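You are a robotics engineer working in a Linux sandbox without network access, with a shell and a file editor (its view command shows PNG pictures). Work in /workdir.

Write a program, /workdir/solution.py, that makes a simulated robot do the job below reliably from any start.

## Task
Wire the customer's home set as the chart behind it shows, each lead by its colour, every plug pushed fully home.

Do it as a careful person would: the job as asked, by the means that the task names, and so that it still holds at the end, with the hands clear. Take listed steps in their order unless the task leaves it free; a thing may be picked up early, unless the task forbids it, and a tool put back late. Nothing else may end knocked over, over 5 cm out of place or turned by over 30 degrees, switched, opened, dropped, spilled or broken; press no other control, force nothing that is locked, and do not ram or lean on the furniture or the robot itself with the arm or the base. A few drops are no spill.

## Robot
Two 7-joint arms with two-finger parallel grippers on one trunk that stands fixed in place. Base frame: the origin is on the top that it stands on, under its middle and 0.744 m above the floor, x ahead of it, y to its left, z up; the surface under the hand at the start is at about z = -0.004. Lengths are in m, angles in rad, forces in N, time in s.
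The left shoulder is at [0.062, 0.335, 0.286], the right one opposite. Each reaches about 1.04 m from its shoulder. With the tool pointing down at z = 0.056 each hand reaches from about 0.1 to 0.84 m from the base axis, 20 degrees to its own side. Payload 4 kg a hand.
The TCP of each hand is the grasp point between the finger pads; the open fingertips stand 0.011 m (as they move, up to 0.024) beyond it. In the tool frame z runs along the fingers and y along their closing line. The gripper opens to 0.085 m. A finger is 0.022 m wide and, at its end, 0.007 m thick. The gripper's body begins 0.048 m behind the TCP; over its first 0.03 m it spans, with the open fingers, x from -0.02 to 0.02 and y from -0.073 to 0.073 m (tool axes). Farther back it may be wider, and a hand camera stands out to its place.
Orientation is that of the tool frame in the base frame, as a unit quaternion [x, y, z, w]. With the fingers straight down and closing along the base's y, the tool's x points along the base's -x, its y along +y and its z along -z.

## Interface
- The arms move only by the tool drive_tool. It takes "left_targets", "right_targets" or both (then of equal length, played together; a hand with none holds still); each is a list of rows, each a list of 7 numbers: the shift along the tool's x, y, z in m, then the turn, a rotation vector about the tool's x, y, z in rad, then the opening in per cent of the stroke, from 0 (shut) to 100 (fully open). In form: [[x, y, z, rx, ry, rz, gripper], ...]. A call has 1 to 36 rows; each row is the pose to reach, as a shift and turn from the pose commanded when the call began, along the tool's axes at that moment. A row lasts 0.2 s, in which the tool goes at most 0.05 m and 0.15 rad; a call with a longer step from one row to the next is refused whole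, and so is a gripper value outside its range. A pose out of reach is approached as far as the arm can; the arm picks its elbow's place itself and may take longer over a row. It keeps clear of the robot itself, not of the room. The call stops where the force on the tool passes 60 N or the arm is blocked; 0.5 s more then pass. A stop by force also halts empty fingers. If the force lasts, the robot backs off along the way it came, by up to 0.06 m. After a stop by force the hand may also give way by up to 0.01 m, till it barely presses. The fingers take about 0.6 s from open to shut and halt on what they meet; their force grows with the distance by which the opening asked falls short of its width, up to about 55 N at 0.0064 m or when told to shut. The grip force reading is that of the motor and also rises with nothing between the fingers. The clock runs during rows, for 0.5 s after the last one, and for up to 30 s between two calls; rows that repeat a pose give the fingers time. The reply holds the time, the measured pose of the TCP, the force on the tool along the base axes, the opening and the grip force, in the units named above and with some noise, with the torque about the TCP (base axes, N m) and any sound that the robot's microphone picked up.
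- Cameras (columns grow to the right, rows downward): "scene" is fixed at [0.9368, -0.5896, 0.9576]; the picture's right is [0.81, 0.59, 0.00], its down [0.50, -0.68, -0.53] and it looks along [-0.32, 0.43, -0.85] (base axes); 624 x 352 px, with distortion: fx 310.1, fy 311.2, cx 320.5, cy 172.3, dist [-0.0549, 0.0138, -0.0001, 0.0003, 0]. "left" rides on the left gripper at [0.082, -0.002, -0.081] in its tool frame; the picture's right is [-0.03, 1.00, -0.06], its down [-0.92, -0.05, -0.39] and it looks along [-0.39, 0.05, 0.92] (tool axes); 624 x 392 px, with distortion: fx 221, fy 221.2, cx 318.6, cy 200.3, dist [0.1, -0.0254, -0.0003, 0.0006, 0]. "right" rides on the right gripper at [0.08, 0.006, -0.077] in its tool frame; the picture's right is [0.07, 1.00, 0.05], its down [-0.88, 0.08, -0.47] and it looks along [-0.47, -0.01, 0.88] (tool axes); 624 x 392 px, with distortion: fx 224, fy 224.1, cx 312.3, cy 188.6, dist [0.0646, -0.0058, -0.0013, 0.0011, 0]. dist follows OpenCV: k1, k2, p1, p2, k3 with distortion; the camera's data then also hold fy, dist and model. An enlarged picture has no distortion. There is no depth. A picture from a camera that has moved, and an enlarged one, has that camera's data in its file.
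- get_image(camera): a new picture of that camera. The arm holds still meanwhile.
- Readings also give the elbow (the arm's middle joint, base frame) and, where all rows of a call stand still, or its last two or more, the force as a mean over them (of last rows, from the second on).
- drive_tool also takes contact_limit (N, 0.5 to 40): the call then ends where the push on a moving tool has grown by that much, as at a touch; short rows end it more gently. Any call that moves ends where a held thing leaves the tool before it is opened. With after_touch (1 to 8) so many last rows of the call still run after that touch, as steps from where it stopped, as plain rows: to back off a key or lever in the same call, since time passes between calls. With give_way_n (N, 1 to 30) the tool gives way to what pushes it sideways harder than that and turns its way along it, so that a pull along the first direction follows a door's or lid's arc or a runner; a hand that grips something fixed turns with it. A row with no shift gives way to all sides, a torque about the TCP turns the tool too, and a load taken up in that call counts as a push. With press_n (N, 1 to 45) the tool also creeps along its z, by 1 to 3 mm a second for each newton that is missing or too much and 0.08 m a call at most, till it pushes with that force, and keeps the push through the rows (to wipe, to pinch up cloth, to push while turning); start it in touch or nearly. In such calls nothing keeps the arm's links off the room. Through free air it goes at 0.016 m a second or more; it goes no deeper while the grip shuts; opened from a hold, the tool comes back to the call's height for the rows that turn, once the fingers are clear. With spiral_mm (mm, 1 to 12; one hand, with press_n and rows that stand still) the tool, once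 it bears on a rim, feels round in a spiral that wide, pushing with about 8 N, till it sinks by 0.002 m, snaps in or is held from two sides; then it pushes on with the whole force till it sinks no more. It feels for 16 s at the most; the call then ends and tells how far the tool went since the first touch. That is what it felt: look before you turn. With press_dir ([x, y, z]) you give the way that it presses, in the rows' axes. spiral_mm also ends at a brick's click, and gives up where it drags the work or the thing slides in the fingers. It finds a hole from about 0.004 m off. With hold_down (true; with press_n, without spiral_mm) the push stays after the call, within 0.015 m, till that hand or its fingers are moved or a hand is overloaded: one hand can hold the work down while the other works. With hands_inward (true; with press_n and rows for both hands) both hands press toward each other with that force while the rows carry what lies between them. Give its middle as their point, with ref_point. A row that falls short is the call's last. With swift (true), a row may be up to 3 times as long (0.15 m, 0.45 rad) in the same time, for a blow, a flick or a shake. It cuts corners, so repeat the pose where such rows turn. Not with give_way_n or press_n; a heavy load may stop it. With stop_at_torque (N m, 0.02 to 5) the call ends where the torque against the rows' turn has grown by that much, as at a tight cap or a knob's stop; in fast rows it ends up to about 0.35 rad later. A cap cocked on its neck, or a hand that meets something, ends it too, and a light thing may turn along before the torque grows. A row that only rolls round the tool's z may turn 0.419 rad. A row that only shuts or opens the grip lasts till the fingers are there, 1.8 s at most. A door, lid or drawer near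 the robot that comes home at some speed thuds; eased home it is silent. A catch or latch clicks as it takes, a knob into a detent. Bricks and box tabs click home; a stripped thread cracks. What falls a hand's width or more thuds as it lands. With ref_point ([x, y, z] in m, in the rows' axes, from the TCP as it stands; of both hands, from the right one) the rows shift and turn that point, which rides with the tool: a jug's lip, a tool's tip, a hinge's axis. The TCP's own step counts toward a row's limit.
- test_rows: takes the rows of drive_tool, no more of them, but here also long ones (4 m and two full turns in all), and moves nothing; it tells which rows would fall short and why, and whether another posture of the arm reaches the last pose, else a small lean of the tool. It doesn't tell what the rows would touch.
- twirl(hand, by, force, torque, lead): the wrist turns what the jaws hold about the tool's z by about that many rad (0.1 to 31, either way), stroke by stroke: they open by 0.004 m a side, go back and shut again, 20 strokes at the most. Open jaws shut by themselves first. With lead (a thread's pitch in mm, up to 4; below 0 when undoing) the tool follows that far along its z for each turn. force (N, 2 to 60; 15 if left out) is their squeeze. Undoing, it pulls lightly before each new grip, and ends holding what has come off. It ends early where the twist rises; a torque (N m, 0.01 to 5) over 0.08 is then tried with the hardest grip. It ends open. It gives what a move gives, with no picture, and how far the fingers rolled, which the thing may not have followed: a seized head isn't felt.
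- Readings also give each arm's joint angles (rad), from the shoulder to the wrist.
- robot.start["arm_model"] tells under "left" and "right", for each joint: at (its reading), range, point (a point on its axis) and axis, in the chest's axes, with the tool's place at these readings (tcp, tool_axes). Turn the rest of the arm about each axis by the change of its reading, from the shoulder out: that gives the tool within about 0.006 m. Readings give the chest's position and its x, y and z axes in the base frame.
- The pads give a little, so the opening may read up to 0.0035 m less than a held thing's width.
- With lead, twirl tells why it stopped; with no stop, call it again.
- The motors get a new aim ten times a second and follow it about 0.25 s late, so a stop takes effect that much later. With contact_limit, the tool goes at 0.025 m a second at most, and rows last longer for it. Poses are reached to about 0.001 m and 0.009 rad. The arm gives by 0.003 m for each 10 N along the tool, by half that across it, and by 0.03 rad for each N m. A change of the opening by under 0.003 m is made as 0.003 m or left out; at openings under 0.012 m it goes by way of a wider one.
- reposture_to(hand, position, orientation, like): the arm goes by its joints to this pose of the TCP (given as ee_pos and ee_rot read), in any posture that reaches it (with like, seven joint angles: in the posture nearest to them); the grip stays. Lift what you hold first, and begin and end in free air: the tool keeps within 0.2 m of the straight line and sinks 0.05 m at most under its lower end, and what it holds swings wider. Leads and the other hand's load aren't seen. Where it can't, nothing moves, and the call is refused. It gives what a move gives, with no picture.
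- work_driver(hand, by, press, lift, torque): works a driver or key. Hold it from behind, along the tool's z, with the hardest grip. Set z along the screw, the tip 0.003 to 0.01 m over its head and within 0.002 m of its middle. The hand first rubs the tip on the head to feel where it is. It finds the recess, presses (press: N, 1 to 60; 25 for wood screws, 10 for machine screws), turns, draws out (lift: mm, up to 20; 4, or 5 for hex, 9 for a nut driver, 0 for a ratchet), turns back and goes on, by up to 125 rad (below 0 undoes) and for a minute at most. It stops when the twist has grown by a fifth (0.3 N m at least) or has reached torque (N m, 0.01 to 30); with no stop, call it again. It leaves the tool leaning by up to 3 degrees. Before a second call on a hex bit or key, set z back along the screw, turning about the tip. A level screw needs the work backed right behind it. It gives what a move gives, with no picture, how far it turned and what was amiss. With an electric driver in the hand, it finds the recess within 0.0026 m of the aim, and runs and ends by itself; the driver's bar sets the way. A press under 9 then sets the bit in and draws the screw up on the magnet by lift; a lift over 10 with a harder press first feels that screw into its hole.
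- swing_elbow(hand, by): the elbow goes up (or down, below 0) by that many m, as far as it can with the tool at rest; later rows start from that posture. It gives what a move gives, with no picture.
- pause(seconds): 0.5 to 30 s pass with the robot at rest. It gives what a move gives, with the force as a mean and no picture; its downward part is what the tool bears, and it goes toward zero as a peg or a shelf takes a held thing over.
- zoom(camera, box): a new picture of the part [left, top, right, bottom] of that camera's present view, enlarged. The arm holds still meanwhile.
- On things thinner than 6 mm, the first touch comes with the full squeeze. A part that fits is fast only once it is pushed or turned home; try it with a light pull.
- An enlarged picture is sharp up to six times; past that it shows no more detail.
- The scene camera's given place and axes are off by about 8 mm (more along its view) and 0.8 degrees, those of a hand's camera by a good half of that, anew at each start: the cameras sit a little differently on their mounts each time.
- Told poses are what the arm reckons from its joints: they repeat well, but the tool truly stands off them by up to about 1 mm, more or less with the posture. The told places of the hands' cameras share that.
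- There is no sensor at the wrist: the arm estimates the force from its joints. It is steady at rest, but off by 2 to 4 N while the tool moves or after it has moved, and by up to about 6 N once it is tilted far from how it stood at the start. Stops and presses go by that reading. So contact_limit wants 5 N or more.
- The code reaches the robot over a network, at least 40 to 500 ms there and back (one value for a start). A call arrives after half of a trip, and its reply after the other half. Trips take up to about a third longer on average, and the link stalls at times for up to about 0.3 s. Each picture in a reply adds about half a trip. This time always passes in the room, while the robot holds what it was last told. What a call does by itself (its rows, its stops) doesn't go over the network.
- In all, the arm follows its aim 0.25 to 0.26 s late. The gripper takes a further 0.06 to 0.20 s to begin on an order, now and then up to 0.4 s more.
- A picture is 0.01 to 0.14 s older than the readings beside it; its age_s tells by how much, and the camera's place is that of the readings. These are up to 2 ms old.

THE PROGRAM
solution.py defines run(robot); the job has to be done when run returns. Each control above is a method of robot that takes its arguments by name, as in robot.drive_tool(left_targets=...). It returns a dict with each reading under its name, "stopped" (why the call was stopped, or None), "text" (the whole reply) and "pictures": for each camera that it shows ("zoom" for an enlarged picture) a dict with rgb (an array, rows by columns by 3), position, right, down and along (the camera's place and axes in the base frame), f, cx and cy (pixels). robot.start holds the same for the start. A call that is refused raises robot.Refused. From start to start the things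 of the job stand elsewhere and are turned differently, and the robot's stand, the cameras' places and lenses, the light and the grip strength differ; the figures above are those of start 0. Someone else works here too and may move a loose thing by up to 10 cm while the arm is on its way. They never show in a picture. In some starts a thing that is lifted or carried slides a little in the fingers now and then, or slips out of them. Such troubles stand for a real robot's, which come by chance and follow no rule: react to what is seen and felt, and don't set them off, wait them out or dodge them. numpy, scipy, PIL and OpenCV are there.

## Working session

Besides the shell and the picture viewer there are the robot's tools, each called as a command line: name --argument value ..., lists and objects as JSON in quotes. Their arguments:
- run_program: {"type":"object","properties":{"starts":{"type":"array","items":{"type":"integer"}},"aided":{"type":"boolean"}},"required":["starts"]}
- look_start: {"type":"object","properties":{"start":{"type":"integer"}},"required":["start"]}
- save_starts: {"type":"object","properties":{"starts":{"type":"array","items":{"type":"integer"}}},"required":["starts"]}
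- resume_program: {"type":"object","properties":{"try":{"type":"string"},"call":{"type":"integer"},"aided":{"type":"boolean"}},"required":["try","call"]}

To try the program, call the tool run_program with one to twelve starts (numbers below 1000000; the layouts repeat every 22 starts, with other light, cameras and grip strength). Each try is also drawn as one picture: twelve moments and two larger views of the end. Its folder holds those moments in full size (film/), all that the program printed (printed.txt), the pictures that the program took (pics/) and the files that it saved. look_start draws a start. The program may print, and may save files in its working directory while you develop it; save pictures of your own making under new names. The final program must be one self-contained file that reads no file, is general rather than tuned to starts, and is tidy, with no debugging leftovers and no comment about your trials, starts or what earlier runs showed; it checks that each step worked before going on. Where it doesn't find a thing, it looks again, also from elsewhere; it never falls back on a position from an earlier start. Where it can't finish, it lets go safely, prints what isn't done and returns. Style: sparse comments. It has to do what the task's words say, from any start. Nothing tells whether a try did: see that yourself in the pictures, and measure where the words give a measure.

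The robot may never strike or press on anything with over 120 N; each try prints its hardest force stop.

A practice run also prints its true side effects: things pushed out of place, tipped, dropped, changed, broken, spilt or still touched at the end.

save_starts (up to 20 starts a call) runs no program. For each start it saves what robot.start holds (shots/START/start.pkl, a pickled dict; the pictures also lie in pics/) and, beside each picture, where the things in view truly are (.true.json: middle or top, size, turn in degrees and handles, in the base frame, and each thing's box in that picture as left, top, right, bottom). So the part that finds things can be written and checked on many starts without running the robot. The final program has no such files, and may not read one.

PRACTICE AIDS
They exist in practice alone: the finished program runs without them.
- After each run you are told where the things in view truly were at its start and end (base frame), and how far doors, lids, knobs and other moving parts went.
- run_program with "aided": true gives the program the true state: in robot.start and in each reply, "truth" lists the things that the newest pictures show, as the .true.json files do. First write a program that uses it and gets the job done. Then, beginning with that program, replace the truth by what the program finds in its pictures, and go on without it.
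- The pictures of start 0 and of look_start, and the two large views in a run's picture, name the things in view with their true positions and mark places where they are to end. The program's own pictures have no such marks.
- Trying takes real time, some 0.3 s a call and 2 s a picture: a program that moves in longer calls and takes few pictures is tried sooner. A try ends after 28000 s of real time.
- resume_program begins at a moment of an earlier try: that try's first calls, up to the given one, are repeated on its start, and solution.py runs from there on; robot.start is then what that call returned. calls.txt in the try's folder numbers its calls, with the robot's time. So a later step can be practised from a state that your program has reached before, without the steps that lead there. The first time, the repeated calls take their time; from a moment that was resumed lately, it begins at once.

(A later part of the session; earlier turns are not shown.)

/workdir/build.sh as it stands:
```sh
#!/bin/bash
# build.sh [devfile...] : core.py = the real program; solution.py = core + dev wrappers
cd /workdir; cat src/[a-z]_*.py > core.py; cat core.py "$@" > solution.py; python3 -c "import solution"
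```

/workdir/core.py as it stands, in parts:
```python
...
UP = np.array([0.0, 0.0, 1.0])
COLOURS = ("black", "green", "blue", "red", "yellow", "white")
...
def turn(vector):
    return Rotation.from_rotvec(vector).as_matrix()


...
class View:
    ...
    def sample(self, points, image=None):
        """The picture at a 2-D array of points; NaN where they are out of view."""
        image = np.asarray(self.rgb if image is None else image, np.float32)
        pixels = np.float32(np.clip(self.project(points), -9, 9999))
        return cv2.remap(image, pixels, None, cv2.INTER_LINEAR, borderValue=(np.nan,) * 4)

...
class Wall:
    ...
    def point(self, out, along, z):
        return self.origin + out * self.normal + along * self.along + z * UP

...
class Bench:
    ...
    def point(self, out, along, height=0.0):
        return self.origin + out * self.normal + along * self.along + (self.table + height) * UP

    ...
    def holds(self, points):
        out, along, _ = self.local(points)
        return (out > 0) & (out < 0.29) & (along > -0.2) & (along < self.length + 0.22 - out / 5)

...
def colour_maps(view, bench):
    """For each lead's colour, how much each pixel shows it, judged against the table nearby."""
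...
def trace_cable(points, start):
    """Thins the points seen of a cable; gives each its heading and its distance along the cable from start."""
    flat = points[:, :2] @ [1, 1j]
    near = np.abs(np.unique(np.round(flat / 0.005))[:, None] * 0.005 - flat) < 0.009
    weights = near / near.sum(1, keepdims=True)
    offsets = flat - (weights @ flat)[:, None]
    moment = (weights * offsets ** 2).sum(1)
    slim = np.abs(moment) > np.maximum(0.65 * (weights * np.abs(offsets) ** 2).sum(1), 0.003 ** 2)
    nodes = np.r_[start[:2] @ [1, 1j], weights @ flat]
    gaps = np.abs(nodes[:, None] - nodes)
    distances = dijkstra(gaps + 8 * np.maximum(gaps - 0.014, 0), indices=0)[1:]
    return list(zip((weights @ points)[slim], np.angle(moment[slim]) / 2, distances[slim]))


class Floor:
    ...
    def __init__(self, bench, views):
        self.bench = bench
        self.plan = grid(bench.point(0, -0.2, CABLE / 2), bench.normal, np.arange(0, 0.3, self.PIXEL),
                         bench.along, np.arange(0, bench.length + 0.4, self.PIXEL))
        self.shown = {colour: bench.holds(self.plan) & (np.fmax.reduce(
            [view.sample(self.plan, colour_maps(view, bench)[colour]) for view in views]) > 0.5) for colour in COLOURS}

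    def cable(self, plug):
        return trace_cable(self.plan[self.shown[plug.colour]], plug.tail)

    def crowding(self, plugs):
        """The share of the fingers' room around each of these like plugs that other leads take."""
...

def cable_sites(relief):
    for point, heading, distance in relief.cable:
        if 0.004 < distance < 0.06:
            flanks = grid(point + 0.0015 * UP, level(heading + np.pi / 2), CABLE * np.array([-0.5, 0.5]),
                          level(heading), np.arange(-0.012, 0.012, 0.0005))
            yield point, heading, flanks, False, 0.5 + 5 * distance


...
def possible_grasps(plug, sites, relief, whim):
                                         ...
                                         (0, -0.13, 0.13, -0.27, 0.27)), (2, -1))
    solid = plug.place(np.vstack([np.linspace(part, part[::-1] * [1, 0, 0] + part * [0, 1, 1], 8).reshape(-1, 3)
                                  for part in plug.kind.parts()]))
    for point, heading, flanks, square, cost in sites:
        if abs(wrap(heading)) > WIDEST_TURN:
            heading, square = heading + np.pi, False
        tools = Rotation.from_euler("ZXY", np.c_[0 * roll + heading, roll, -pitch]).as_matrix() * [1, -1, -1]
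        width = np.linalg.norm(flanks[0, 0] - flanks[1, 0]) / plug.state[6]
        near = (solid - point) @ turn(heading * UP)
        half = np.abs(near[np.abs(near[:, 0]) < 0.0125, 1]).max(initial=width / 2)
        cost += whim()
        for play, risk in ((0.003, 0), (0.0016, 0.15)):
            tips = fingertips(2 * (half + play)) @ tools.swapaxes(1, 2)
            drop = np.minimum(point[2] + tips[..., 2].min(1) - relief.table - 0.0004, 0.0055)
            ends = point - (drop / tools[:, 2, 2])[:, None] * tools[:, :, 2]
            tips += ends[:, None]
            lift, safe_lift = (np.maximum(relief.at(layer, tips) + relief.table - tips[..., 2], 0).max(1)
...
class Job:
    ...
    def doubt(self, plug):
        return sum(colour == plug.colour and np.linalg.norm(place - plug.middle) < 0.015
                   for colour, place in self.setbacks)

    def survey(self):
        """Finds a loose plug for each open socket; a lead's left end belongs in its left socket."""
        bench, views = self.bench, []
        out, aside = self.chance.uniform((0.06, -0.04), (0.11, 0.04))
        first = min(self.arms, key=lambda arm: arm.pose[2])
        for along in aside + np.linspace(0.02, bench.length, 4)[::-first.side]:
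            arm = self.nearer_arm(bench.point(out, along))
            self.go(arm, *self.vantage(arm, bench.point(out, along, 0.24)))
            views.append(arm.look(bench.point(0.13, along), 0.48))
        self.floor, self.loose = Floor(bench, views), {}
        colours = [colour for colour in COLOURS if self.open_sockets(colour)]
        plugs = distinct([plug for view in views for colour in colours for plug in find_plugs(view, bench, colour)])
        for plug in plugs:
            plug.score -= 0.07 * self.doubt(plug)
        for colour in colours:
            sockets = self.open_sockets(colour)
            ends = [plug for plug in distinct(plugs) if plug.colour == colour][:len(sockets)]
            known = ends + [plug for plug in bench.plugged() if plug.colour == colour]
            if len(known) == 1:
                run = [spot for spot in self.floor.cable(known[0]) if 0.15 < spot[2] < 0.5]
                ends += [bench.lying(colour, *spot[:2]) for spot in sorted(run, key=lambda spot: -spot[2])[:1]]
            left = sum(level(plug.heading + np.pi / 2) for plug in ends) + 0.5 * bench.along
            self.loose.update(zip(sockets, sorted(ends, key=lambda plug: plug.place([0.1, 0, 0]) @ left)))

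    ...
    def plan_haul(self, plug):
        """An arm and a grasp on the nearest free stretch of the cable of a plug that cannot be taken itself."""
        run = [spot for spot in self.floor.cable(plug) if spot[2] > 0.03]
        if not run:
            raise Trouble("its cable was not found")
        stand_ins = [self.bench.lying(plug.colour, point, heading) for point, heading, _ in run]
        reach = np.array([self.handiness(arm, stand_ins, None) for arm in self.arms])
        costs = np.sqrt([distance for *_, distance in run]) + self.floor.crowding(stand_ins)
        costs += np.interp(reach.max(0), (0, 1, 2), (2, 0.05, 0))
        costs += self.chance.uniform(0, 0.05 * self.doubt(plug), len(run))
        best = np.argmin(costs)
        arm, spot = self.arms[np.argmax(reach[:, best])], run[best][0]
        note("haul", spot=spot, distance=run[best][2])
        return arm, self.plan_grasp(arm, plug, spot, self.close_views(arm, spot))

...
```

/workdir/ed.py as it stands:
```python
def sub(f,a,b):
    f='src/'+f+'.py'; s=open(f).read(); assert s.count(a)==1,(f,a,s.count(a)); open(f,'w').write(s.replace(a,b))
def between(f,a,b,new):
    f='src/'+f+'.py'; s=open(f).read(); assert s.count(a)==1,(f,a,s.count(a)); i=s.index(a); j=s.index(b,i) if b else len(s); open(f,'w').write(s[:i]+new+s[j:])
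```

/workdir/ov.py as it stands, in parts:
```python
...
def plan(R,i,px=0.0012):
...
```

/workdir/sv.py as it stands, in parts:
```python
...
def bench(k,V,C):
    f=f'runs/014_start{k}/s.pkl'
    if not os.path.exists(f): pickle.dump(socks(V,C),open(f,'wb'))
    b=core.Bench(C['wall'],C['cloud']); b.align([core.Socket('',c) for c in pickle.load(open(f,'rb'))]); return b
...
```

View /workdir/v/a.png

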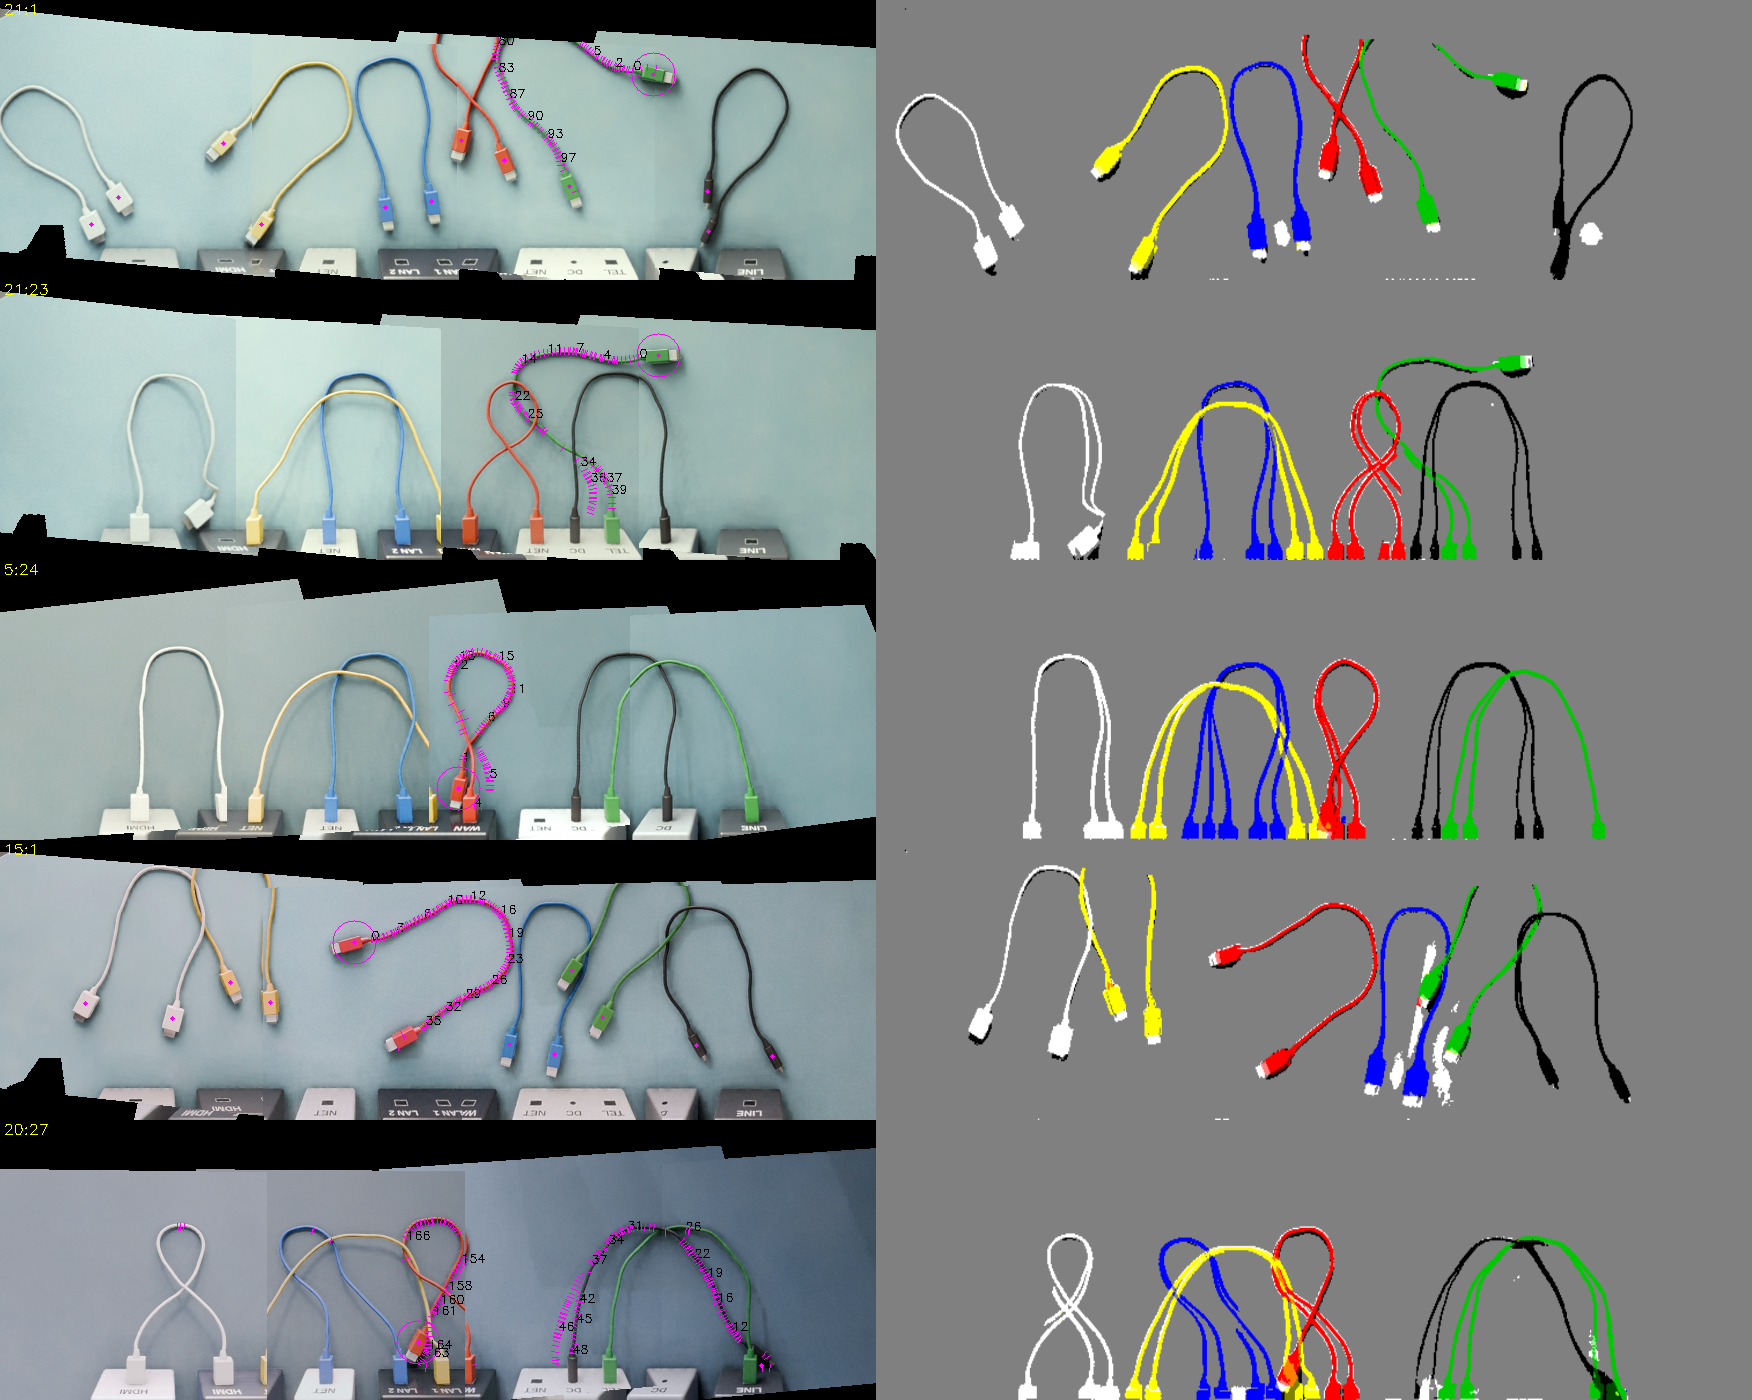

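```bash
cd /workdir && python3 - <<'E'
from ed import *
between('g_grasp','        self.shown = {colour: bench.holds','    def cable(self, plug)','''        seen = np.array([view.sample(self.plan, colour_maps(view, bench)[colour])
                         for view in views for colour in COLOURS]).reshape(len(views), -1, *self.plan.shape[:2])
        apart = np.array([np.linalg.norm(self.plan - view.eye, axis=2) for view in views])[:, None] + np.isnan(seen)
        nearest = np.take_along_axis(seen, apart.argmin(0)[None], 0)[0]
        self.shown = dict(zip(COLOURS, (nearest > 0.5) & bench.holds(self.plan)))

''')
sub('g_grasp','''            yield point, heading, flanks, False, 0.5 + 5 * distance
''','''            for askew in (0, -0.5, 0.5):
                yield point, heading + askew, flanks, False, 0.5 + 5 * distance + abs(askew)
''')
sub('g_grasp','near = (solid - point) @ turn(heading * UP)','near = (np.vstack([solid, *flanks]) - point) @ turn(heading * UP)')
sub('g_grasp','np.round(flat / 0.005))[:, None] * 0.005','np.round(flat / 0.007))[:, None] * 0.007')
sub('i_job','''        costs = np.sqrt([distance for *_, distance in run]) + self.floor.crowding(stand_ins)
        costs += np.interp(reach.max(0), (0, 1, 2), (2, 0.05, 0))
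        costs += self.chance.uniform(0, 0.05 * self.doubt(plug), len(run))
''','''        costs = [distance for *_, distance in run] + 0.4 * self.floor.crowding(stand_ins)
        costs += np.interp(reach.max(0), (0, 1, 2), (2, 0.12, 0))
        costs += self.chance.uniform(0, 0.05 * self.doubt(plug), len(run))
''')
sub('i_job','bench.point(0.13, along), 0.48','bench.point(0.14, along), 0.5')
E
./build.sh devlog.py; python3 t17.py 018_start5 0,1,17,24; python3 t17.py 018_start21 1,23;  python3 t17.py 018_start8 2,16; python3 t17.py 018_start15 1
```

```text
0 plan left 6>41 2>29 0>7 3>13 8>37 11 9 10 2 7>32 4 8>47 6 7 5 8 0>3 1 0 3 []
   yel (159,556|0) [ 2. -9.] (64,435|0)[0.061 0.436 0.029] c1.7 w14 o20 x18 z5.2 t0.43/-0.00 ask0.0 sl6 [5. 5. 1. 1.]
1 plan right 8>42 7>38 3 2>25 1 0>13 2 0 4 5 8 7 9 6 11 10 []
   gre (166,350|-16) [-0.  1.] (67,297|-1)[0.061 0.297 0.035] c2.0 w14 o20 x14 z9.7 t0.52/0.00 ask0.0 sl5 [5. 4. 1. 1.]
17 plan right 7 4 6 8 2 0 []
   blu (60,460|-31) [7. 1.] SQ c0.5 w14 o20 x28 z2.0 t0.15/0.00 ask0.0 sl7 [3. 1. 1. 0.]
24 plan right 4 []
   red (25,350|-11) [3. 7.] (65,254|-11)[0.098 0.234 0.037] c2.2 w4 o52 x51 z18.1 t0.08/0.00 ask0.4 sl19 [1. 0. 1. 1.]
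1 plan right 0>10 4>25 6>49 9>58 2 0 3 1>10 1 10 11>73 11 5 4 8>53 7 9 6 8 []
   green (211,116|77) [-9. -0.] the fingers cannot get at it
   haul the fingers cannot get at it [0.145 0.253 0.002] 0.9302110073462293
23 plan right 0>2 0 []
   green (209,110|93) [-9. -0.] the fingers cannot get at it
   haul the fingers cannot get at it [0.179 0.284 0.002] 0.1703305322113515
2 plan left 9>57 4 5>34 8 7 5 10 11 3 1>6 2 0 1 9 6 []
   bla (58,73|-3) [-9.  7.] SQ c0.1 w11 o17 x21 z2.7 t0.21/0.00 ask0.0 sl16 [5. 3. 1. 0.]
16 plan right 5 2>15 2 9 6 []
   gre (25,159|-51) [-9.  3.] (65,157|-5)[0.068 0.157 0.031] c2.2 w14 o37 x17 z1.5 t-0.10/0.00 ask0.6 sl8 [2. 0. 1. 1.]
1 plan right 5>46 6>51 9>58 11>73 10>65 0>12 2>19 11 10 9 4>33 6 2 8 7 0 4 5 3 1 []
   red (175,479|-74) [-9.   0.9] the fingers cannot get at it
   haul the fingers cannot get at it [0.188 0.29  0.002] 0.20033195106671947
```

```bash
cd /workdir && python3 - <<'E'
from ed import *
sub('g_grasp','''def cable_sites(relief):
    for point, heading, distance in relief.cable:
        if 0.004 < distance < 0.06:''','''def cable_sites(relief, spot):
    for point, heading, distance in relief.cable:
        if 0.004 < distance < 0.06 and point[2] < spot[2] + 0.009:''')
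sub('i_job','cable_sites(relief)','cable_sites(relief, spot)')
E
./build.sh devlog.py
```

```text
(no output)
```

run_program --starts '[22,23,24,25,26,28,29,31,32,37,42,43]'

```text
start 22: the program ran to its end; ended at 2200 s after 1124 calls; force stops 0; side effects: none; picture: runs/019_start22/film.png
truly, at the start (base frame, m): green lead middle [0.75, -0.302, -0.002]; green plug middle [0.69, -0.408, 0.002], turned 142.0 degrees; green plug middle [0.666, -0.358, 0.002], turned 149.0 degrees; black lead middle [0.763, -0.53, -0.001]; black plug middle [0.698, -0.473, 0.002], turned 60.0 degrees; black plug middle [0.649, -0.501, 0.001], turned 59.0 degrees; red lead middle [0.736, -0.028, -0.002]; red plug middle [0.627, -0.074, 0.002], turned 93.0 degrees; red plug middle [0.629, -0.005, 0.002], turned 112.0 degrees; yellow lead middle [0.718, 0.171, -0.002]; yellow plug middle [0.666, 0.095, 0.002], turned 134.0 degrees; yellow plug middle [0.614, 0.119, 0.002], turned 82.0 degrees; blue lead middle [0.725, -0.206, -0.002]; blue plug middle [0.618, -0.261, 0.002], turned 108.0 degrees; blue plug middle [0.621, -0.186, 0.002], turned 82.0 degrees; white lead middle [0.671, 0.282, -0.002]
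truly, at the end (base frame, m): green lead middle [0.698, -0.388, 0.01]; green plug middle [0.598, -0.481, 0.027], turned 92.0 degrees; green plug middle [0.592, -0.307, 0.027], turned 92.0 degrees; black lead middle [0.691, -0.338, 0.028]; black plug middle [0.592, -0.268, 0.027], turned 92.0 degrees; black plug middle [0.596, -0.388, 0.027], turned -87.0 degrees; red lead middle [0.688, -0.192, 0.023]; red plug middle [0.589, -0.229, 0.028], turned 93.0 degrees; red plug middle [0.586, -0.15, 0.027], turned 92.0 degrees; yellow lead middle [0.641, 0.012, 0.014]; yellow plug middle [0.577, 0.106, 0.027], turned 92.0 degrees; yellow plug middle [0.584, -0.106, 0.027], turned 93.0 degrees; blue lead middle [0.689, -0.011, 0.011]; blue plug middle [0.583, -0.061, 0.027], turned 92.0 degrees; blue plug middle [0.58, 0.022, 0.027], turned 92.0 degrees; white lead middle [0.666, 0.303, 0.004]
Not done: the white plug is not home in socket 11.

start 23: the program ran to its end; ended at 2294 s after 1205 calls; force stops 0; side effects: none; picture: runs/019_start23/film.png
truly, at the start (base frame, m): green lead middle [0.85, -0.247, -0.004]; green plug middle [0.754, -0.244, 0.0], turned 84.0 degrees; green plug middle [0.733, -0.228, -0.001], turned 92.0 degrees; black lead middle [0.863, -0.333, -0.004]; black plug middle [0.738, -0.409, -0.001], turned 115.0 degrees; black plug middle [0.776, -0.258, -0.001], turned 91.0 degrees; red lead middle [0.818, 0.067, -0.003]; red plug middle [0.72, 0.062, -0.001], turned 78.0 degrees; red plug middle [0.703, 0.089, -0.001], turned 90.0 degrees; yellow lead middle [0.851, 0.173, -0.004]; yellow plug middle [0.793, 0.14, 0.0], turned 39.0 degrees; yellow plug middle [0.713, 0.231, -0.001], turned 70.0 degrees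; blue lead middle [0.841, -0.044, -0.004]; blue plug middle [0.737, -0.149, -0.001], turned 127.0 degrees; blue plug middle [0.755, -0.036, -0.001], turned 132.0 degrees; white lead middle [0.872, 0.281, -0.005]
truly, at the end (base frame, m): green lead middle [0.788, -0.308, 0.01]; green plug middle [0.698, -0.421, 0.026], turned 97.0 degrees; green plug middle [0.677, -0.25, 0.026], turned 97.0 degrees; black lead middle [0.787, -0.281, 0.008]; black plug middle [0.688, -0.328, 0.026], turned 97.0 degrees; black plug middle [0.673, -0.209, 0.026], turned 97.0 degrees; red lead middle [0.749, -0.075, 0.015]; red plug middle [0.667, -0.167, 0.026], turned 100.0 degrees; red plug middle [0.658, -0.094, 0.026], turned 99.0 degrees; yellow lead middle [0.738, 0.062, 0.01]; yellow plug middle [0.652, -0.049, 0.026], turned 96.0 degrees; yellow plug middle [0.626, 0.16, 0.026], turned 96.0 degrees; blue lead middle [0.749, 0.037, 0.013]; blue plug middle [0.636, 0.079, 0.026], turned -84.0 degrees; blue plug middle [0.646, -0.002, 0.027], turned -83.0 degrees; white lead middle [0.723, 0.271, 0.009]

start 24: the program ran to its end; ended at 2825 s after 1325 calls; force stops 0; side effects: none; picture: runs/019_start24/film.png
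truly, at the start (base frame, m): green lead middle [0.86, -0.142, -0.008]; green plug middle [0.805, -0.235, -0.003], turned 98.0 degrees; green plug middle [0.73, -0.162, -0.003], turned 131.0 degrees; black lead middle [0.844, -0.322, -0.007]; black plug middle [0.728, -0.372, -0.004], turned 116.0 degrees; black plug middle [0.747, -0.26, -0.004], turned 78.0 degrees; red lead middle [0.726, -0.036, -0.007]; red plug middle [0.658, -0.011, -0.003], turned 24.0 degrees; red plug middle [0.644, 0.083, -0.003], turned 39.0 degrees; yellow lead middle [0.784, 0.206, -0.007]; yellow plug middle [0.661, 0.143, -0.003], turned 116.0 degrees; yellow plug middle [0.712, 0.197, -0.003], turned 122.0 degrees; blue lead middle [0.708, -0.169, -0.005]; blue plug middle [0.604, -0.172, -0.003], turned 71.0 degrees; blue plug middle [0.605, -0.13, -0.003], turned 56.0 degrees; white lead middle [0.708, 0.379, -0.007]
truly, at the end (base frame, m): green lead middle [0.654, -0.283, 0.028]; green plug middle [0.594, -0.382, 0.024], turned 93.0 degrees; green plug middle [0.652, -0.317, 0.008], turned 154.0 degrees; black lead middle [0.679, -0.242, 0.013]; black plug middle [0.594, -0.288, 0.023], turned 92.0 degrees; black plug middle [0.592, -0.169, 0.023], turned 91.0 degrees; red lead middle [0.685, -0.053, 0.008]; red plug middle [0.589, -0.128, 0.023], turned 91.0 degrees; red plug middle [0.589, -0.053, 0.023], turned 91.0 degrees; yellow lead middle [0.685, 0.091, 0.006]; yellow plug middle [0.588, -0.007, 0.023], turned 91.0 degrees; yellow plug middle [0.586, 0.204, 0.023], turned 90.0 degrees; blue lead middle [0.691, 0.106, 0.007]; blue plug middle [0.588, 0.04, 0.024], turned 91.0 degrees; blue plug middle [0.586, 0.121, 0.023], turned 91.0 degrees; white lead middle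 [0.708, 0.379, -0.007]
solution.py:90: RuntimeWarning: invalid value encountered in sqrt
  return np.sqrt(0.0575 ** 2 - (opening / 2 - 0.0057) ** 2) - 0.0332
Not done: the green plug is not home in socket 3.
Not done: the white plug is not home in socket 11.
Not done: the white plug is not home in socket 12.

start 25: the program ran to its end; ended at 2373 s after 1194 calls; force stops 0; side effects: none; picture: runs/019_start25/film.png
truly, at the start (base frame, m): green lead middle [0.776, -0.407, -0.007]; green plug middle [0.657, -0.386, -0.003], turned 74.0 degrees; green plug middle [0.689, -0.358, -0.003], turned 75.0 degrees; black lead middle [0.675, -0.607, -0.007]; black plug middle [0.591, -0.53, -0.003], turned 42.0 degrees; black plug middle [0.643, -0.501, -0.003], turned 15.0 degrees; red lead middle [0.783, -0.065, -0.005]; red plug middle [0.696, -0.116, -0.003], turned 94.0 degrees; red plug middle [0.654, -0.035, -0.003], turned 84.0 degrees; yellow lead middle [0.82, 0.012, -0.007]; yellow plug middle [0.709, 0.035, -0.003], turned 64.0 degrees; yellow plug middle [0.734, 0.086, -0.003], turned 64.0 degrees; blue lead middle [0.741, -0.305, -0.007]; blue plug middle [0.619, -0.239, -0.003], turned 54.0 degrees; blue plug middle [0.731, -0.201, -0.003], turned 50.0 degrees; white lead middle [0.848, 0.209, -0.007]
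truly, at the end (base frame, m): green lead middle [0.687, -0.451, 0.008]; green plug middle [0.576, -0.531, 0.023], turned 86.0 degrees; green plug middle [0.591, -0.357, 0.024], turned 85.0 degrees; black lead middle [0.686, -0.395, 0.022]; black plug middle [0.586, -0.437, 0.023], turned 85.0 degrees; black plug middle [0.597, -0.318, 0.023], turned 85.0 degrees; red lead middle [0.709, -0.249, 0.007]; red plug middle [0.598, -0.277, 0.023], turned 86.0 degrees; red plug middle [0.605, -0.202, 0.024], turned 86.0 degrees; yellow lead middle [0.714, -0.051, 0.004]; yellow plug middle [0.608, -0.156, 0.023], turned 86.0 degrees; yellow plug middle [0.626, 0.054, 0.023], turned 84.0 degrees; blue lead middle [0.721, -0.085, 0.003]; blue plug middle [0.612, -0.11, 0.024], turned 85.0 degrees; blue plug middle [0.619, -0.028, 0.023], turned 85.0 degrees; white lead middle [0.745, 0.15, 0.007]
solution.py:1529: RuntimeWarning: Mean of empty slice.
  if view.hand_mask()[plug.mask(view)].mean() < 0.4 and (again.score < 0.8 * LEAST_SCORE or shift > 0.0025):
  ret = ret.dtype.type(ret / rcount)

start 26: the program ran to its end; ended at 233 s after 187 calls; force stops 0; side effects: none; picture: runs/019_start26/film.png
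truly, at the start (base frame, m): green lead middle [0.845, -0.194, -0.002]; green plug middle [0.767, -0.256, 0.001], turned 103.0 degrees; green plug middle [0.722, -0.195, 0.001], turned 85.0 degrees; black lead middle [0.84, -0.452, -0.002]; black plug middle [0.751, -0.449, 0.001], turned 59.0 degrees; black plug middle [0.723, -0.393, 0.001], turned 72.0 degrees; red lead middle [0.768, 0.031, -0.002]; red plug middle [0.686, 0.028, 0.001], turned 65.0 degrees; red plug middle [0.653, 0.073, 0.001], turned 41.0 degrees; yellow lead middle [0.844, 0.135, -0.002]; yellow plug middle [0.729, 0.115, 0.001], turned 81.0 degrees; yellow plug middle [0.745, 0.204, 0.001], turned 89.0 degrees; blue lead middle [0.828, -0.094, -0.001]; blue plug middle [0.753, -0.135, 0.002], turned 61.0 degrees; blue plug middle [0.696, -0.083, 0.001], turned 104.0 degrees; white lead middle [0.742, 0.36, -0.002]
truly, at the end (base frame, m): green lead middle [0.845, -0.194, -0.002]; green plug middle [0.767, -0.256, 0.001], turned 103.0 degrees; green plug middle [0.722, -0.195, 0.001], turned 85.0 degrees; black lead middle [0.84, -0.452, -0.002]; black plug middle [0.751, -0.449, 0.001], turned 59.0 degrees; black plug middle [0.723, -0.393, 0.001], turned 72.0 degrees; red lead middle [0.768, 0.031, -0.002]; red plug middle [0.686, 0.028, 0.001], turned 65.0 degrees; red plug middle [0.653, 0.073, 0.001], turned 41.0 degrees; yellow lead middle [0.844, 0.135, -0.002]; yellow plug middle [0.729, 0.115, 0.001], turned 81.0 degrees; yellow plug middle [0.745, 0.204, 0.001], turned 89.0 degrees; blue lead middle [0.828, -0.094, -0.001]; blue plug middle [0.753, -0.135, 0.002], turned 61.0 degrees; blue plug middle [0.696, -0.083, 0.001], turned 104.0 degrees; white lead middle [0.742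, 0.36, -0.002]
The set is not wired: found 13 sockets, which do not match the leads.

start 28: the program ran to its end; ended at 2122 s after 879 calls; force stops 0; side effects: none; picture: runs/019_start28/film.png
truly, at the start (base frame, m): green lead middle [0.816, -0.277, -0.001]; green plug middle [0.706, -0.247, 0.002], turned 68.0 degrees; green plug middle [0.73, -0.217, 0.002], turned 67.0 degrees; black lead middle [0.731, -0.418, -0.001]; black plug middle [0.634, -0.404, 0.002], turned 60.0 degrees; black plug middle [0.633, -0.337, 0.002], turned 60.0 degrees; red lead middle [0.764, -0.013, -0.001]; red plug middle [0.699, 0.0, 0.002], turned 36.0 degrees; red plug middle [0.659, 0.085, 0.002], turned 53.0 degrees; yellow lead middle [0.798, 0.174, 0.0]; yellow plug middle [0.732, 0.113, 0.002], turned 127.0 degrees; yellow plug middle [0.681, 0.127, 0.002], turned 120.0 degrees; blue lead middle [0.723, -0.162, -0.001]; blue plug middle [0.614, -0.205, 0.002], turned 88.0 degrees; blue plug middle [0.616, -0.149, 0.002], turned 88.0 degrees; white lead middle [0.756, 0.247, -0.001]
truly, at the end (base frame, m): green lead middle [0.692, -0.344, 0.014]; green plug middle [0.591, -0.445, 0.028], turned 91.0 degrees; green plug middle [0.59, -0.27, 0.028], turned 90.0 degrees; black lead middle [0.696, -0.313, 0.012]; black plug middle [0.592, -0.351, 0.028], turned 90.0 degrees; black plug middle [0.592, -0.232, 0.028], turned 89.0 degrees; red lead middle [0.696, -0.122, 0.01]; red plug middle [0.59, -0.192, 0.028], turned 91.0 degrees; red plug middle [0.59, -0.07, 0.028], turned 90.0 degrees; yellow lead middle [0.68, 0.012, 0.01]; yellow plug middle [0.59, -0.114, 0.028], turned 91.0 degrees; yellow plug middle [0.589, 0.142, 0.028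], turned 89.0 degrees; blue lead middle [0.697, 0.016, 0.011]; blue plug middle [0.59, -0.025, 0.028], turned 92.0 degrees; blue plug middle [0.59, 0.058, 0.028], turned 88.0 degrees; white lead middle [0.698, 0.237, 0.012]

start 29: the program ran to its end; ended at 2519 s after 1288 calls; force stops 0; side effects: none; picture: runs/019_start29/film.png
truly, at the start (base frame, m): green lead middle [0.807, -0.253, 0.002]; green plug middle [0.703, -0.333, 0.005], turned 116.0 degrees; green plug middle [0.697, -0.209, 0.005], turned 87.0 degrees; black lead middle [0.738, -0.483, 0.002]; black plug middle [0.673, -0.367, 0.005], turned 21.0 degrees; black plug middle [0.766, -0.384, 0.005], turned 12.0 degrees; red lead middle [0.74, 0.032, 0.002]; red plug middle [0.621, -0.009, 0.005], turned 91.0 degrees; red plug middle [0.641, 0.068, 0.005], turned 97.0 degrees; yellow lead middle [0.79, 0.136, 0.002]; yellow plug middle [0.677, 0.176, 0.005], turned 64.0 degrees; yellow plug middle [0.711, 0.195, 0.005], turned 74.0 degrees; blue lead middle [0.758, -0.153, 0.002]; blue plug middle [0.646, -0.165, 0.005], turned 67.0 degrees; blue plug middle [0.662, -0.087, 0.005], turned 54.0 degrees; white lead middle [0.737, 0.445, 0.002]
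truly, at the end (base frame, m): green lead middle [0.668, -0.349, 0.02]; green plug middle [0.564, -0.411, 0.032], turned 84.0 degrees; green plug middle [0.583, -0.239, 0.032], turned 83.0 degrees; black lead middle [0.661, -0.282, 0.041]; black plug middle [0.589, -0.199, 0.031], turned 83.0 degrees; black plug middle [0.575, -0.318, 0.032], turned -95.0 degrees; red lead middle [0.703, -0.123, 0.015]; red plug middle [0.591, -0.159, 0.032], turned 84.0 degrees; red plug middle [0.599, -0.083, 0.032], turned 84.0 degrees; yellow lead middle [0.715, 0.054, 0.018]; yellow plug middle [0.604, -0.037, 0.032], turned 84.0 degrees; yellow plug middle [0.627, 0.172, 0.032], turned 83.0 degrees; blue lead middle [0.7, -0.004, 0.02]; blue plug middle [0.618, 0.09, 0.032], turned -96.0 degrees; blue plug middle [0.609, 0.008, 0.032], turned -97.0 degrees; white lead middle [0.747, 0.259, 0.015]

start 31: the program ran to its end; ended at 2290 s after 1185 calls; force stops 0; side effects: none; picture: runs/019_start31/film.png
truly, at the start (base frame, m): green lead middle [0.79, -0.257, -0.003]; green plug middle [0.706, -0.302, -0.001], turned 104.0 degrees; green plug middle [0.663, -0.271, -0.001], turned 131.0 degrees; black lead middle [0.856, -0.412, -0.005]; black plug middle [0.76, -0.467, -0.002], turned 104.0 degrees; black plug middle [0.736, -0.379, -0.002], turned 96.0 degrees; red lead middle [0.843, -0.102, -0.005]; red plug middle [0.726, -0.088, -0.001], turned 62.0 degrees; red plug middle [0.769, -0.006, -0.001], turned 64.0 degrees; yellow lead middle [0.794, 0.157, -0.005]; yellow plug middle [0.756, 0.049, -0.001], turned 166.0 degrees; yellow plug middle [0.672, 0.13, -0.001], turned 123.0 degrees; blue lead middle [0.817, -0.23, -0.005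]; blue plug middle [0.709, -0.199, 0.0], turned 38.0 degrees; blue plug middle [0.733, -0.168, -0.001], turned 79.0 degrees; white lead middle [0.855, 0.282, -0.005]
truly, at the end (base frame, m): green lead middle [0.705, -0.359, 0.013]; green plug middle [0.619, -0.475, 0.026], turned 89.0 degrees; green plug middle [0.625, -0.302, 0.025], turned 90.0 degrees; black lead middle [0.751, -0.368, 0.002]; black plug middle [0.624, -0.381, 0.026], turned 88.0 degrees; black plug middle [0.688, -0.268, 0.021], turned 55.0 degrees; red lead middle [0.729, -0.153, 0.009]; red plug middle [0.627, -0.22, 0.026], turned 88.0 degrees; red plug middle [0.63, -0.146, 0.026], turned 89.0 degrees; yellow lead middle [0.73, -0.014, 0.009]; yellow plug middle [0.631, -0.099, 0.026], turned 88.0 degrees; yellow plug middle [0.638, 0.111, 0.026], turned 87.0 degrees; blue lead middle [0.743, -0.008, 0.009]; blue plug middle [0.633, -0.052, 0.026], turned 88.0 degrees; blue plug middle [0.635, 0.029, 0.026], turned 88.0 degrees; white lead middle [0.752, 0.204, 0.009]
Not done: the black plug is not home in socket 4.

start 32: the program ran to its end; ended at 2907 s after 1305 calls; force stops 0; side effects: none; picture: runs/019_start32/film.png
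truly, at the start (base frame, m): green lead middle [0.77, -0.192, -0.001]; green plug middle [0.683, -0.23, 0.003], turned 74.0 degrees; green plug middle [0.653, -0.213, 0.003], turned 115.0 degrees; black lead middle [0.873, -0.38, -0.003]; black plug middle [0.79, -0.367, 0.003], turned 71.0 degrees; black plug middle [0.75, -0.345, 0.003], turned 87.0 degrees; red lead middle [0.775, 0.11, 0.001]; red plug middle [0.667, 0.095, 0.003], turned 88.0 degrees; red plug middle [0.666, 0.115, 0.004], turned 98.0 degrees; yellow lead middle [0.75, 0.168, 0.003]; yellow plug middle [0.648, 0.157, 0.003], turned 88.0 degrees; yellow plug middle [0.648, 0.242, 0.003], turned 59.0 degrees; blue lead middle [0.746, 0.01, -0.001]; blue plug middle [0.705, -0.086, 0.003], turned 146.0 degrees; blue plug middle [0.628, -0.042, 0.003], turned 122.0 degrees; white lead middle [0.732, 0.427, -0.001]
truly, at the end (base frame, m): green lead middle [0.694, -0.29, 0.016]; green plug middle [0.59, -0.393, 0.03], turned 89.0 degrees; green plug middle [0.595, -0.22, 0.03], turned 88.0 degrees; black lead middle [0.7, -0.263, 0.014]; black plug middle [0.594, -0.299, 0.031], turned 88.0 degrees; black plug middle [0.598, -0.179, 0.03], turned 88.0 degrees; red lead middle [0.689, -0.034, 0.011]; red plug middle [0.597, -0.137, 0.03], turned 90.0 degrees; red plug middle [0.613, -0.021, 0.006], turned -94.0 degrees; yellow lead middle [0.685, 0.063, 0.022]; yellow plug middle [0.601, -0.018, 0.031], turned 86.0 degrees; yellow plug middle [0.607, 0.192, 0.03], turned 86.0 degrees; blue lead middle [0.675, 0.019, 0.024]; blue plug middle [0.702, 0.074, 0.01], turned 3.0 degrees; blue plug middle [0.605, 0.11, 0.03], turned 86.0 degrees; white lead middle [0.721, 0.292, 0.014]
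Not done: the red plug is not home in socket 6.
Not done: the blue plug is not home in socket 8.

start 37: the program ran to its end; ended at 2789 s after 1387 calls; force stops 0; side effects: none; picture: runs/019_start37/film.png
truly, at the start (base frame, m): green lead middle [0.773, -0.524, -0.006]; green plug middle [0.664, -0.461, -0.004], turned 52.0 degrees; green plug middle [0.726, -0.433, -0.003], turned 48.0 degrees; black lead middle [0.707, -0.598, -0.005]; black plug middle [0.587, -0.656, -0.004], turned 110.0 degrees; black plug middle [0.615, -0.568, -0.004], turned 110.0 degrees; red lead middle [0.775, -0.303, -0.008]; red plug middle [0.68, -0.222, -0.004], turned 18.0 degrees; red plug middle [0.802, -0.175, -0.004], turned 6.0 degrees; yellow lead middle [0.853, -0.117, -0.006]; yellow plug middle [0.743, -0.072, -0.004], turned 56.0 degrees; yellow plug middle [0.784, -0.037, -0.004], turned 58.0 degrees; blue lead middle [0.742, -0.411, -0.008]; blue plug middle [0.63, -0.397, -0.004], turned 69.0 degrees; blue plug middle [0.65, -0.345, -0.004], turned 69.0 degrees; white lead middle [0.88, -0.033, -0.007]
truly, at the end (base frame, m): green lead middle [0.681, -0.555, 0.008]; green plug middle [0.563, -0.624, 0.024], turned 81.0 degrees; green plug middle [0.591, -0.453, 0.023], turned 80.0 degrees; black lead middle [0.685, -0.52, -0.001]; black plug middle [0.573, -0.625, -0.004], turned 119.0 degrees; black plug middle [0.599, -0.414, 0.024], turned 80.0 degrees; red lead middle [0.734, -0.341, -0.005]; red plug middle [0.604, -0.372, 0.023], turned 81.0 degrees; red plug middle [0.709, -0.193, -0.004], turned 22.0 degrees; yellow lead middle [0.733, -0.141, 0.018]; yellow plug middle [0.624, -0.253, 0.023], turned 82.0 degrees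; yellow plug middle [0.658, -0.045, 0.023], turned 81.0 degrees; blue lead middle [0.724, -0.178, 0.016]; blue plug middle [0.645, -0.127, 0.023], turned 81.0 degrees; blue plug middle [0.631, -0.207, 0.024], turned 81.0 degrees; white lead middle [0.769, 0.005, 0.007]
solution.py:90: RuntimeWarning: invalid value encountered in sqrt
  return np.sqrt(0.0575 ** 2 - (opening / 2 - 0.0057) ** 2) - 0.0332
Not done: the black plug is not home in socket 2.
Not done: the red plug is not home in socket 6.

start 42: the program ran to its end; ended at 2186 s after 1133 calls; force stops 0; side effects: none; picture: runs/019_start42/film.png
truly, at the start (base frame, m): green lead middle [0.917, -0.271, -0.009]; green plug middle [0.809, -0.281, 0.001], turned 72.0 degrees; green plug middle [0.815, -0.225, 0.001], turned 95.0 degrees; black lead middle [0.74, -0.415, -0.003]; black plug middle [0.632, -0.491, 0.001], turned 114.0 degrees; black plug middle [0.635, -0.384, 0.001], turned 101.0 degrees; red lead middle [0.743, -0.06, -0.003]; red plug middle [0.649, -0.026, 0.001], turned 41.0 degrees; red plug middle [0.658, 0.03, 0.001], turned 52.0 degrees; yellow lead middle [0.754, 0.14, -0.003]; yellow plug middle [0.64, 0.114, 0.001], turned 95.0 degrees; yellow plug middle [0.654, 0.171, 0.001], turned 68.0 degrees; blue lead middle [0.745, -0.188, -0.003]; blue plug middle [0.671, -0.24, 0.001], turned 49.0 degrees; blue plug middle [0.631, -0.175, 0.001], turned 78.0 degrees; white lead middle [0.773, 0.256, -0.002]
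truly, at the end (base frame, m): green lead middle [0.707, -0.392, 0.012]; green plug middle [0.618, -0.455, 0.028], turned 93.0 degrees; green plug middle [0.607, -0.282, 0.027], turned 92.0 degrees; black lead middle [0.714, -0.315, 0.013]; black plug middle [0.614, -0.361, 0.028], turned 95.0 degrees; black plug middle [0.607, -0.242, 0.027], turned 93.0 degrees; red lead middle [0.652, -0.092, 0.023]; red plug middle [0.603, -0.201, 0.027], turned 96.0 degrees; red plug middle [0.598, -0.125, 0.027], turned 95.0 degrees; yellow lead middle [0.683, 0.048, 0.012]; yellow plug middle [0.595, -0.08, 0.027], turned 94.0 degrees; yellow plug middle [0.583, 0.131, 0.027], turned 93.0 degrees; blue lead middle [0.668, 0.059, 0.008]; blue plug middle [0.593, -0.034, 0.027], turned 93.0 degrees; blue plug middle [0.588, 0.048, 0.027], turned 93.0 degrees; white lead middle [0.673, 0.225, 0.011]
solution.py:90: RuntimeWarning: invalid value encountered in sqrt
  return np.sqrt(0.0575 ** 2 - (opening / 2 - 0.0057) ** 2) - 0.0332

start 43: the program ran to its end; ended at 2512 s after 1240 calls; force stops 0; side effects: none; picture: runs/019_start43/film.png
truly, at the start (base frame, m): green lead middle [0.779, -0.418, -0.006]; green plug middle [0.755, -0.546, -0.002], turned 156.0 degrees; green plug middle [0.64, -0.419, -0.002], turned 101.0 degrees; black lead middle [0.669, -0.637, -0.006]; black plug middle [0.557, -0.572, -0.002], turned 53.0 degrees; black plug middle [0.605, -0.581, -0.002], turned 75.0 degrees; red lead middle [0.858, -0.276, -0.005]; red plug middle [0.72, -0.299, -0.002], turned 93.0 degrees; red plug middle [0.783, -0.233, -0.001], turned 97.0 degrees; yellow lead middle [0.784, -0.121, -0.006]; yellow plug middle [0.668, -0.046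, -0.002], turned 45.0 degrees; yellow plug middle [0.774, -0.02, -0.002], turned 34.0 degrees; blue lead middle [0.767, -0.23, -0.006]; blue plug middle [0.655, -0.253, -0.002], turned 87.0 degrees; blue plug middle [0.658, -0.197, -0.002], turned 87.0 degrees; white lead middle [0.819, 0.182, -0.006]
truly, at the end (base frame, m): green lead middle [0.656, -0.526, 0.016]; green plug middle [0.618, -0.454, 0.002], turned -146.0 degrees; green plug middle [0.571, -0.45, 0.025], turned 79.0 degrees; black lead middle [0.653, -0.517, 0.007]; black plug middle [0.557, -0.528, 0.025], turned 79.0 degrees; black plug middle [0.581, -0.411, 0.025], turned 76.0 degrees; red lead middle [0.64, -0.415, 0.019]; red plug middle [0.587, -0.369, 0.025], turned 78.0 degrees; red plug middle [0.601, -0.298, 0.026], turned 76.0 degrees; yellow lead middle [0.731, -0.165, 0.011]; yellow plug middle [0.61, -0.251, 0.025], turned 79.0 degrees; yellow plug middle [0.651, -0.044, 0.025], turned 79.0 degrees; blue lead middle [0.735, -0.185, 0.007]; blue plug middle [0.62, -0.204, 0.025], turned 79.0 degrees; blue plug middle [0.635, -0.125, 0.025], turned 78.0 degrees; white lead middle [0.779, 0.033, 0.008]
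solution.py:90: RuntimeWarning: invalid value encountered in sqrt
  return np.sqrt(0.0575 ** 2 - (opening / 2 - 0.0057) ** 2) - 0.0332
Not done: the green plug is not home in socket 1.
```

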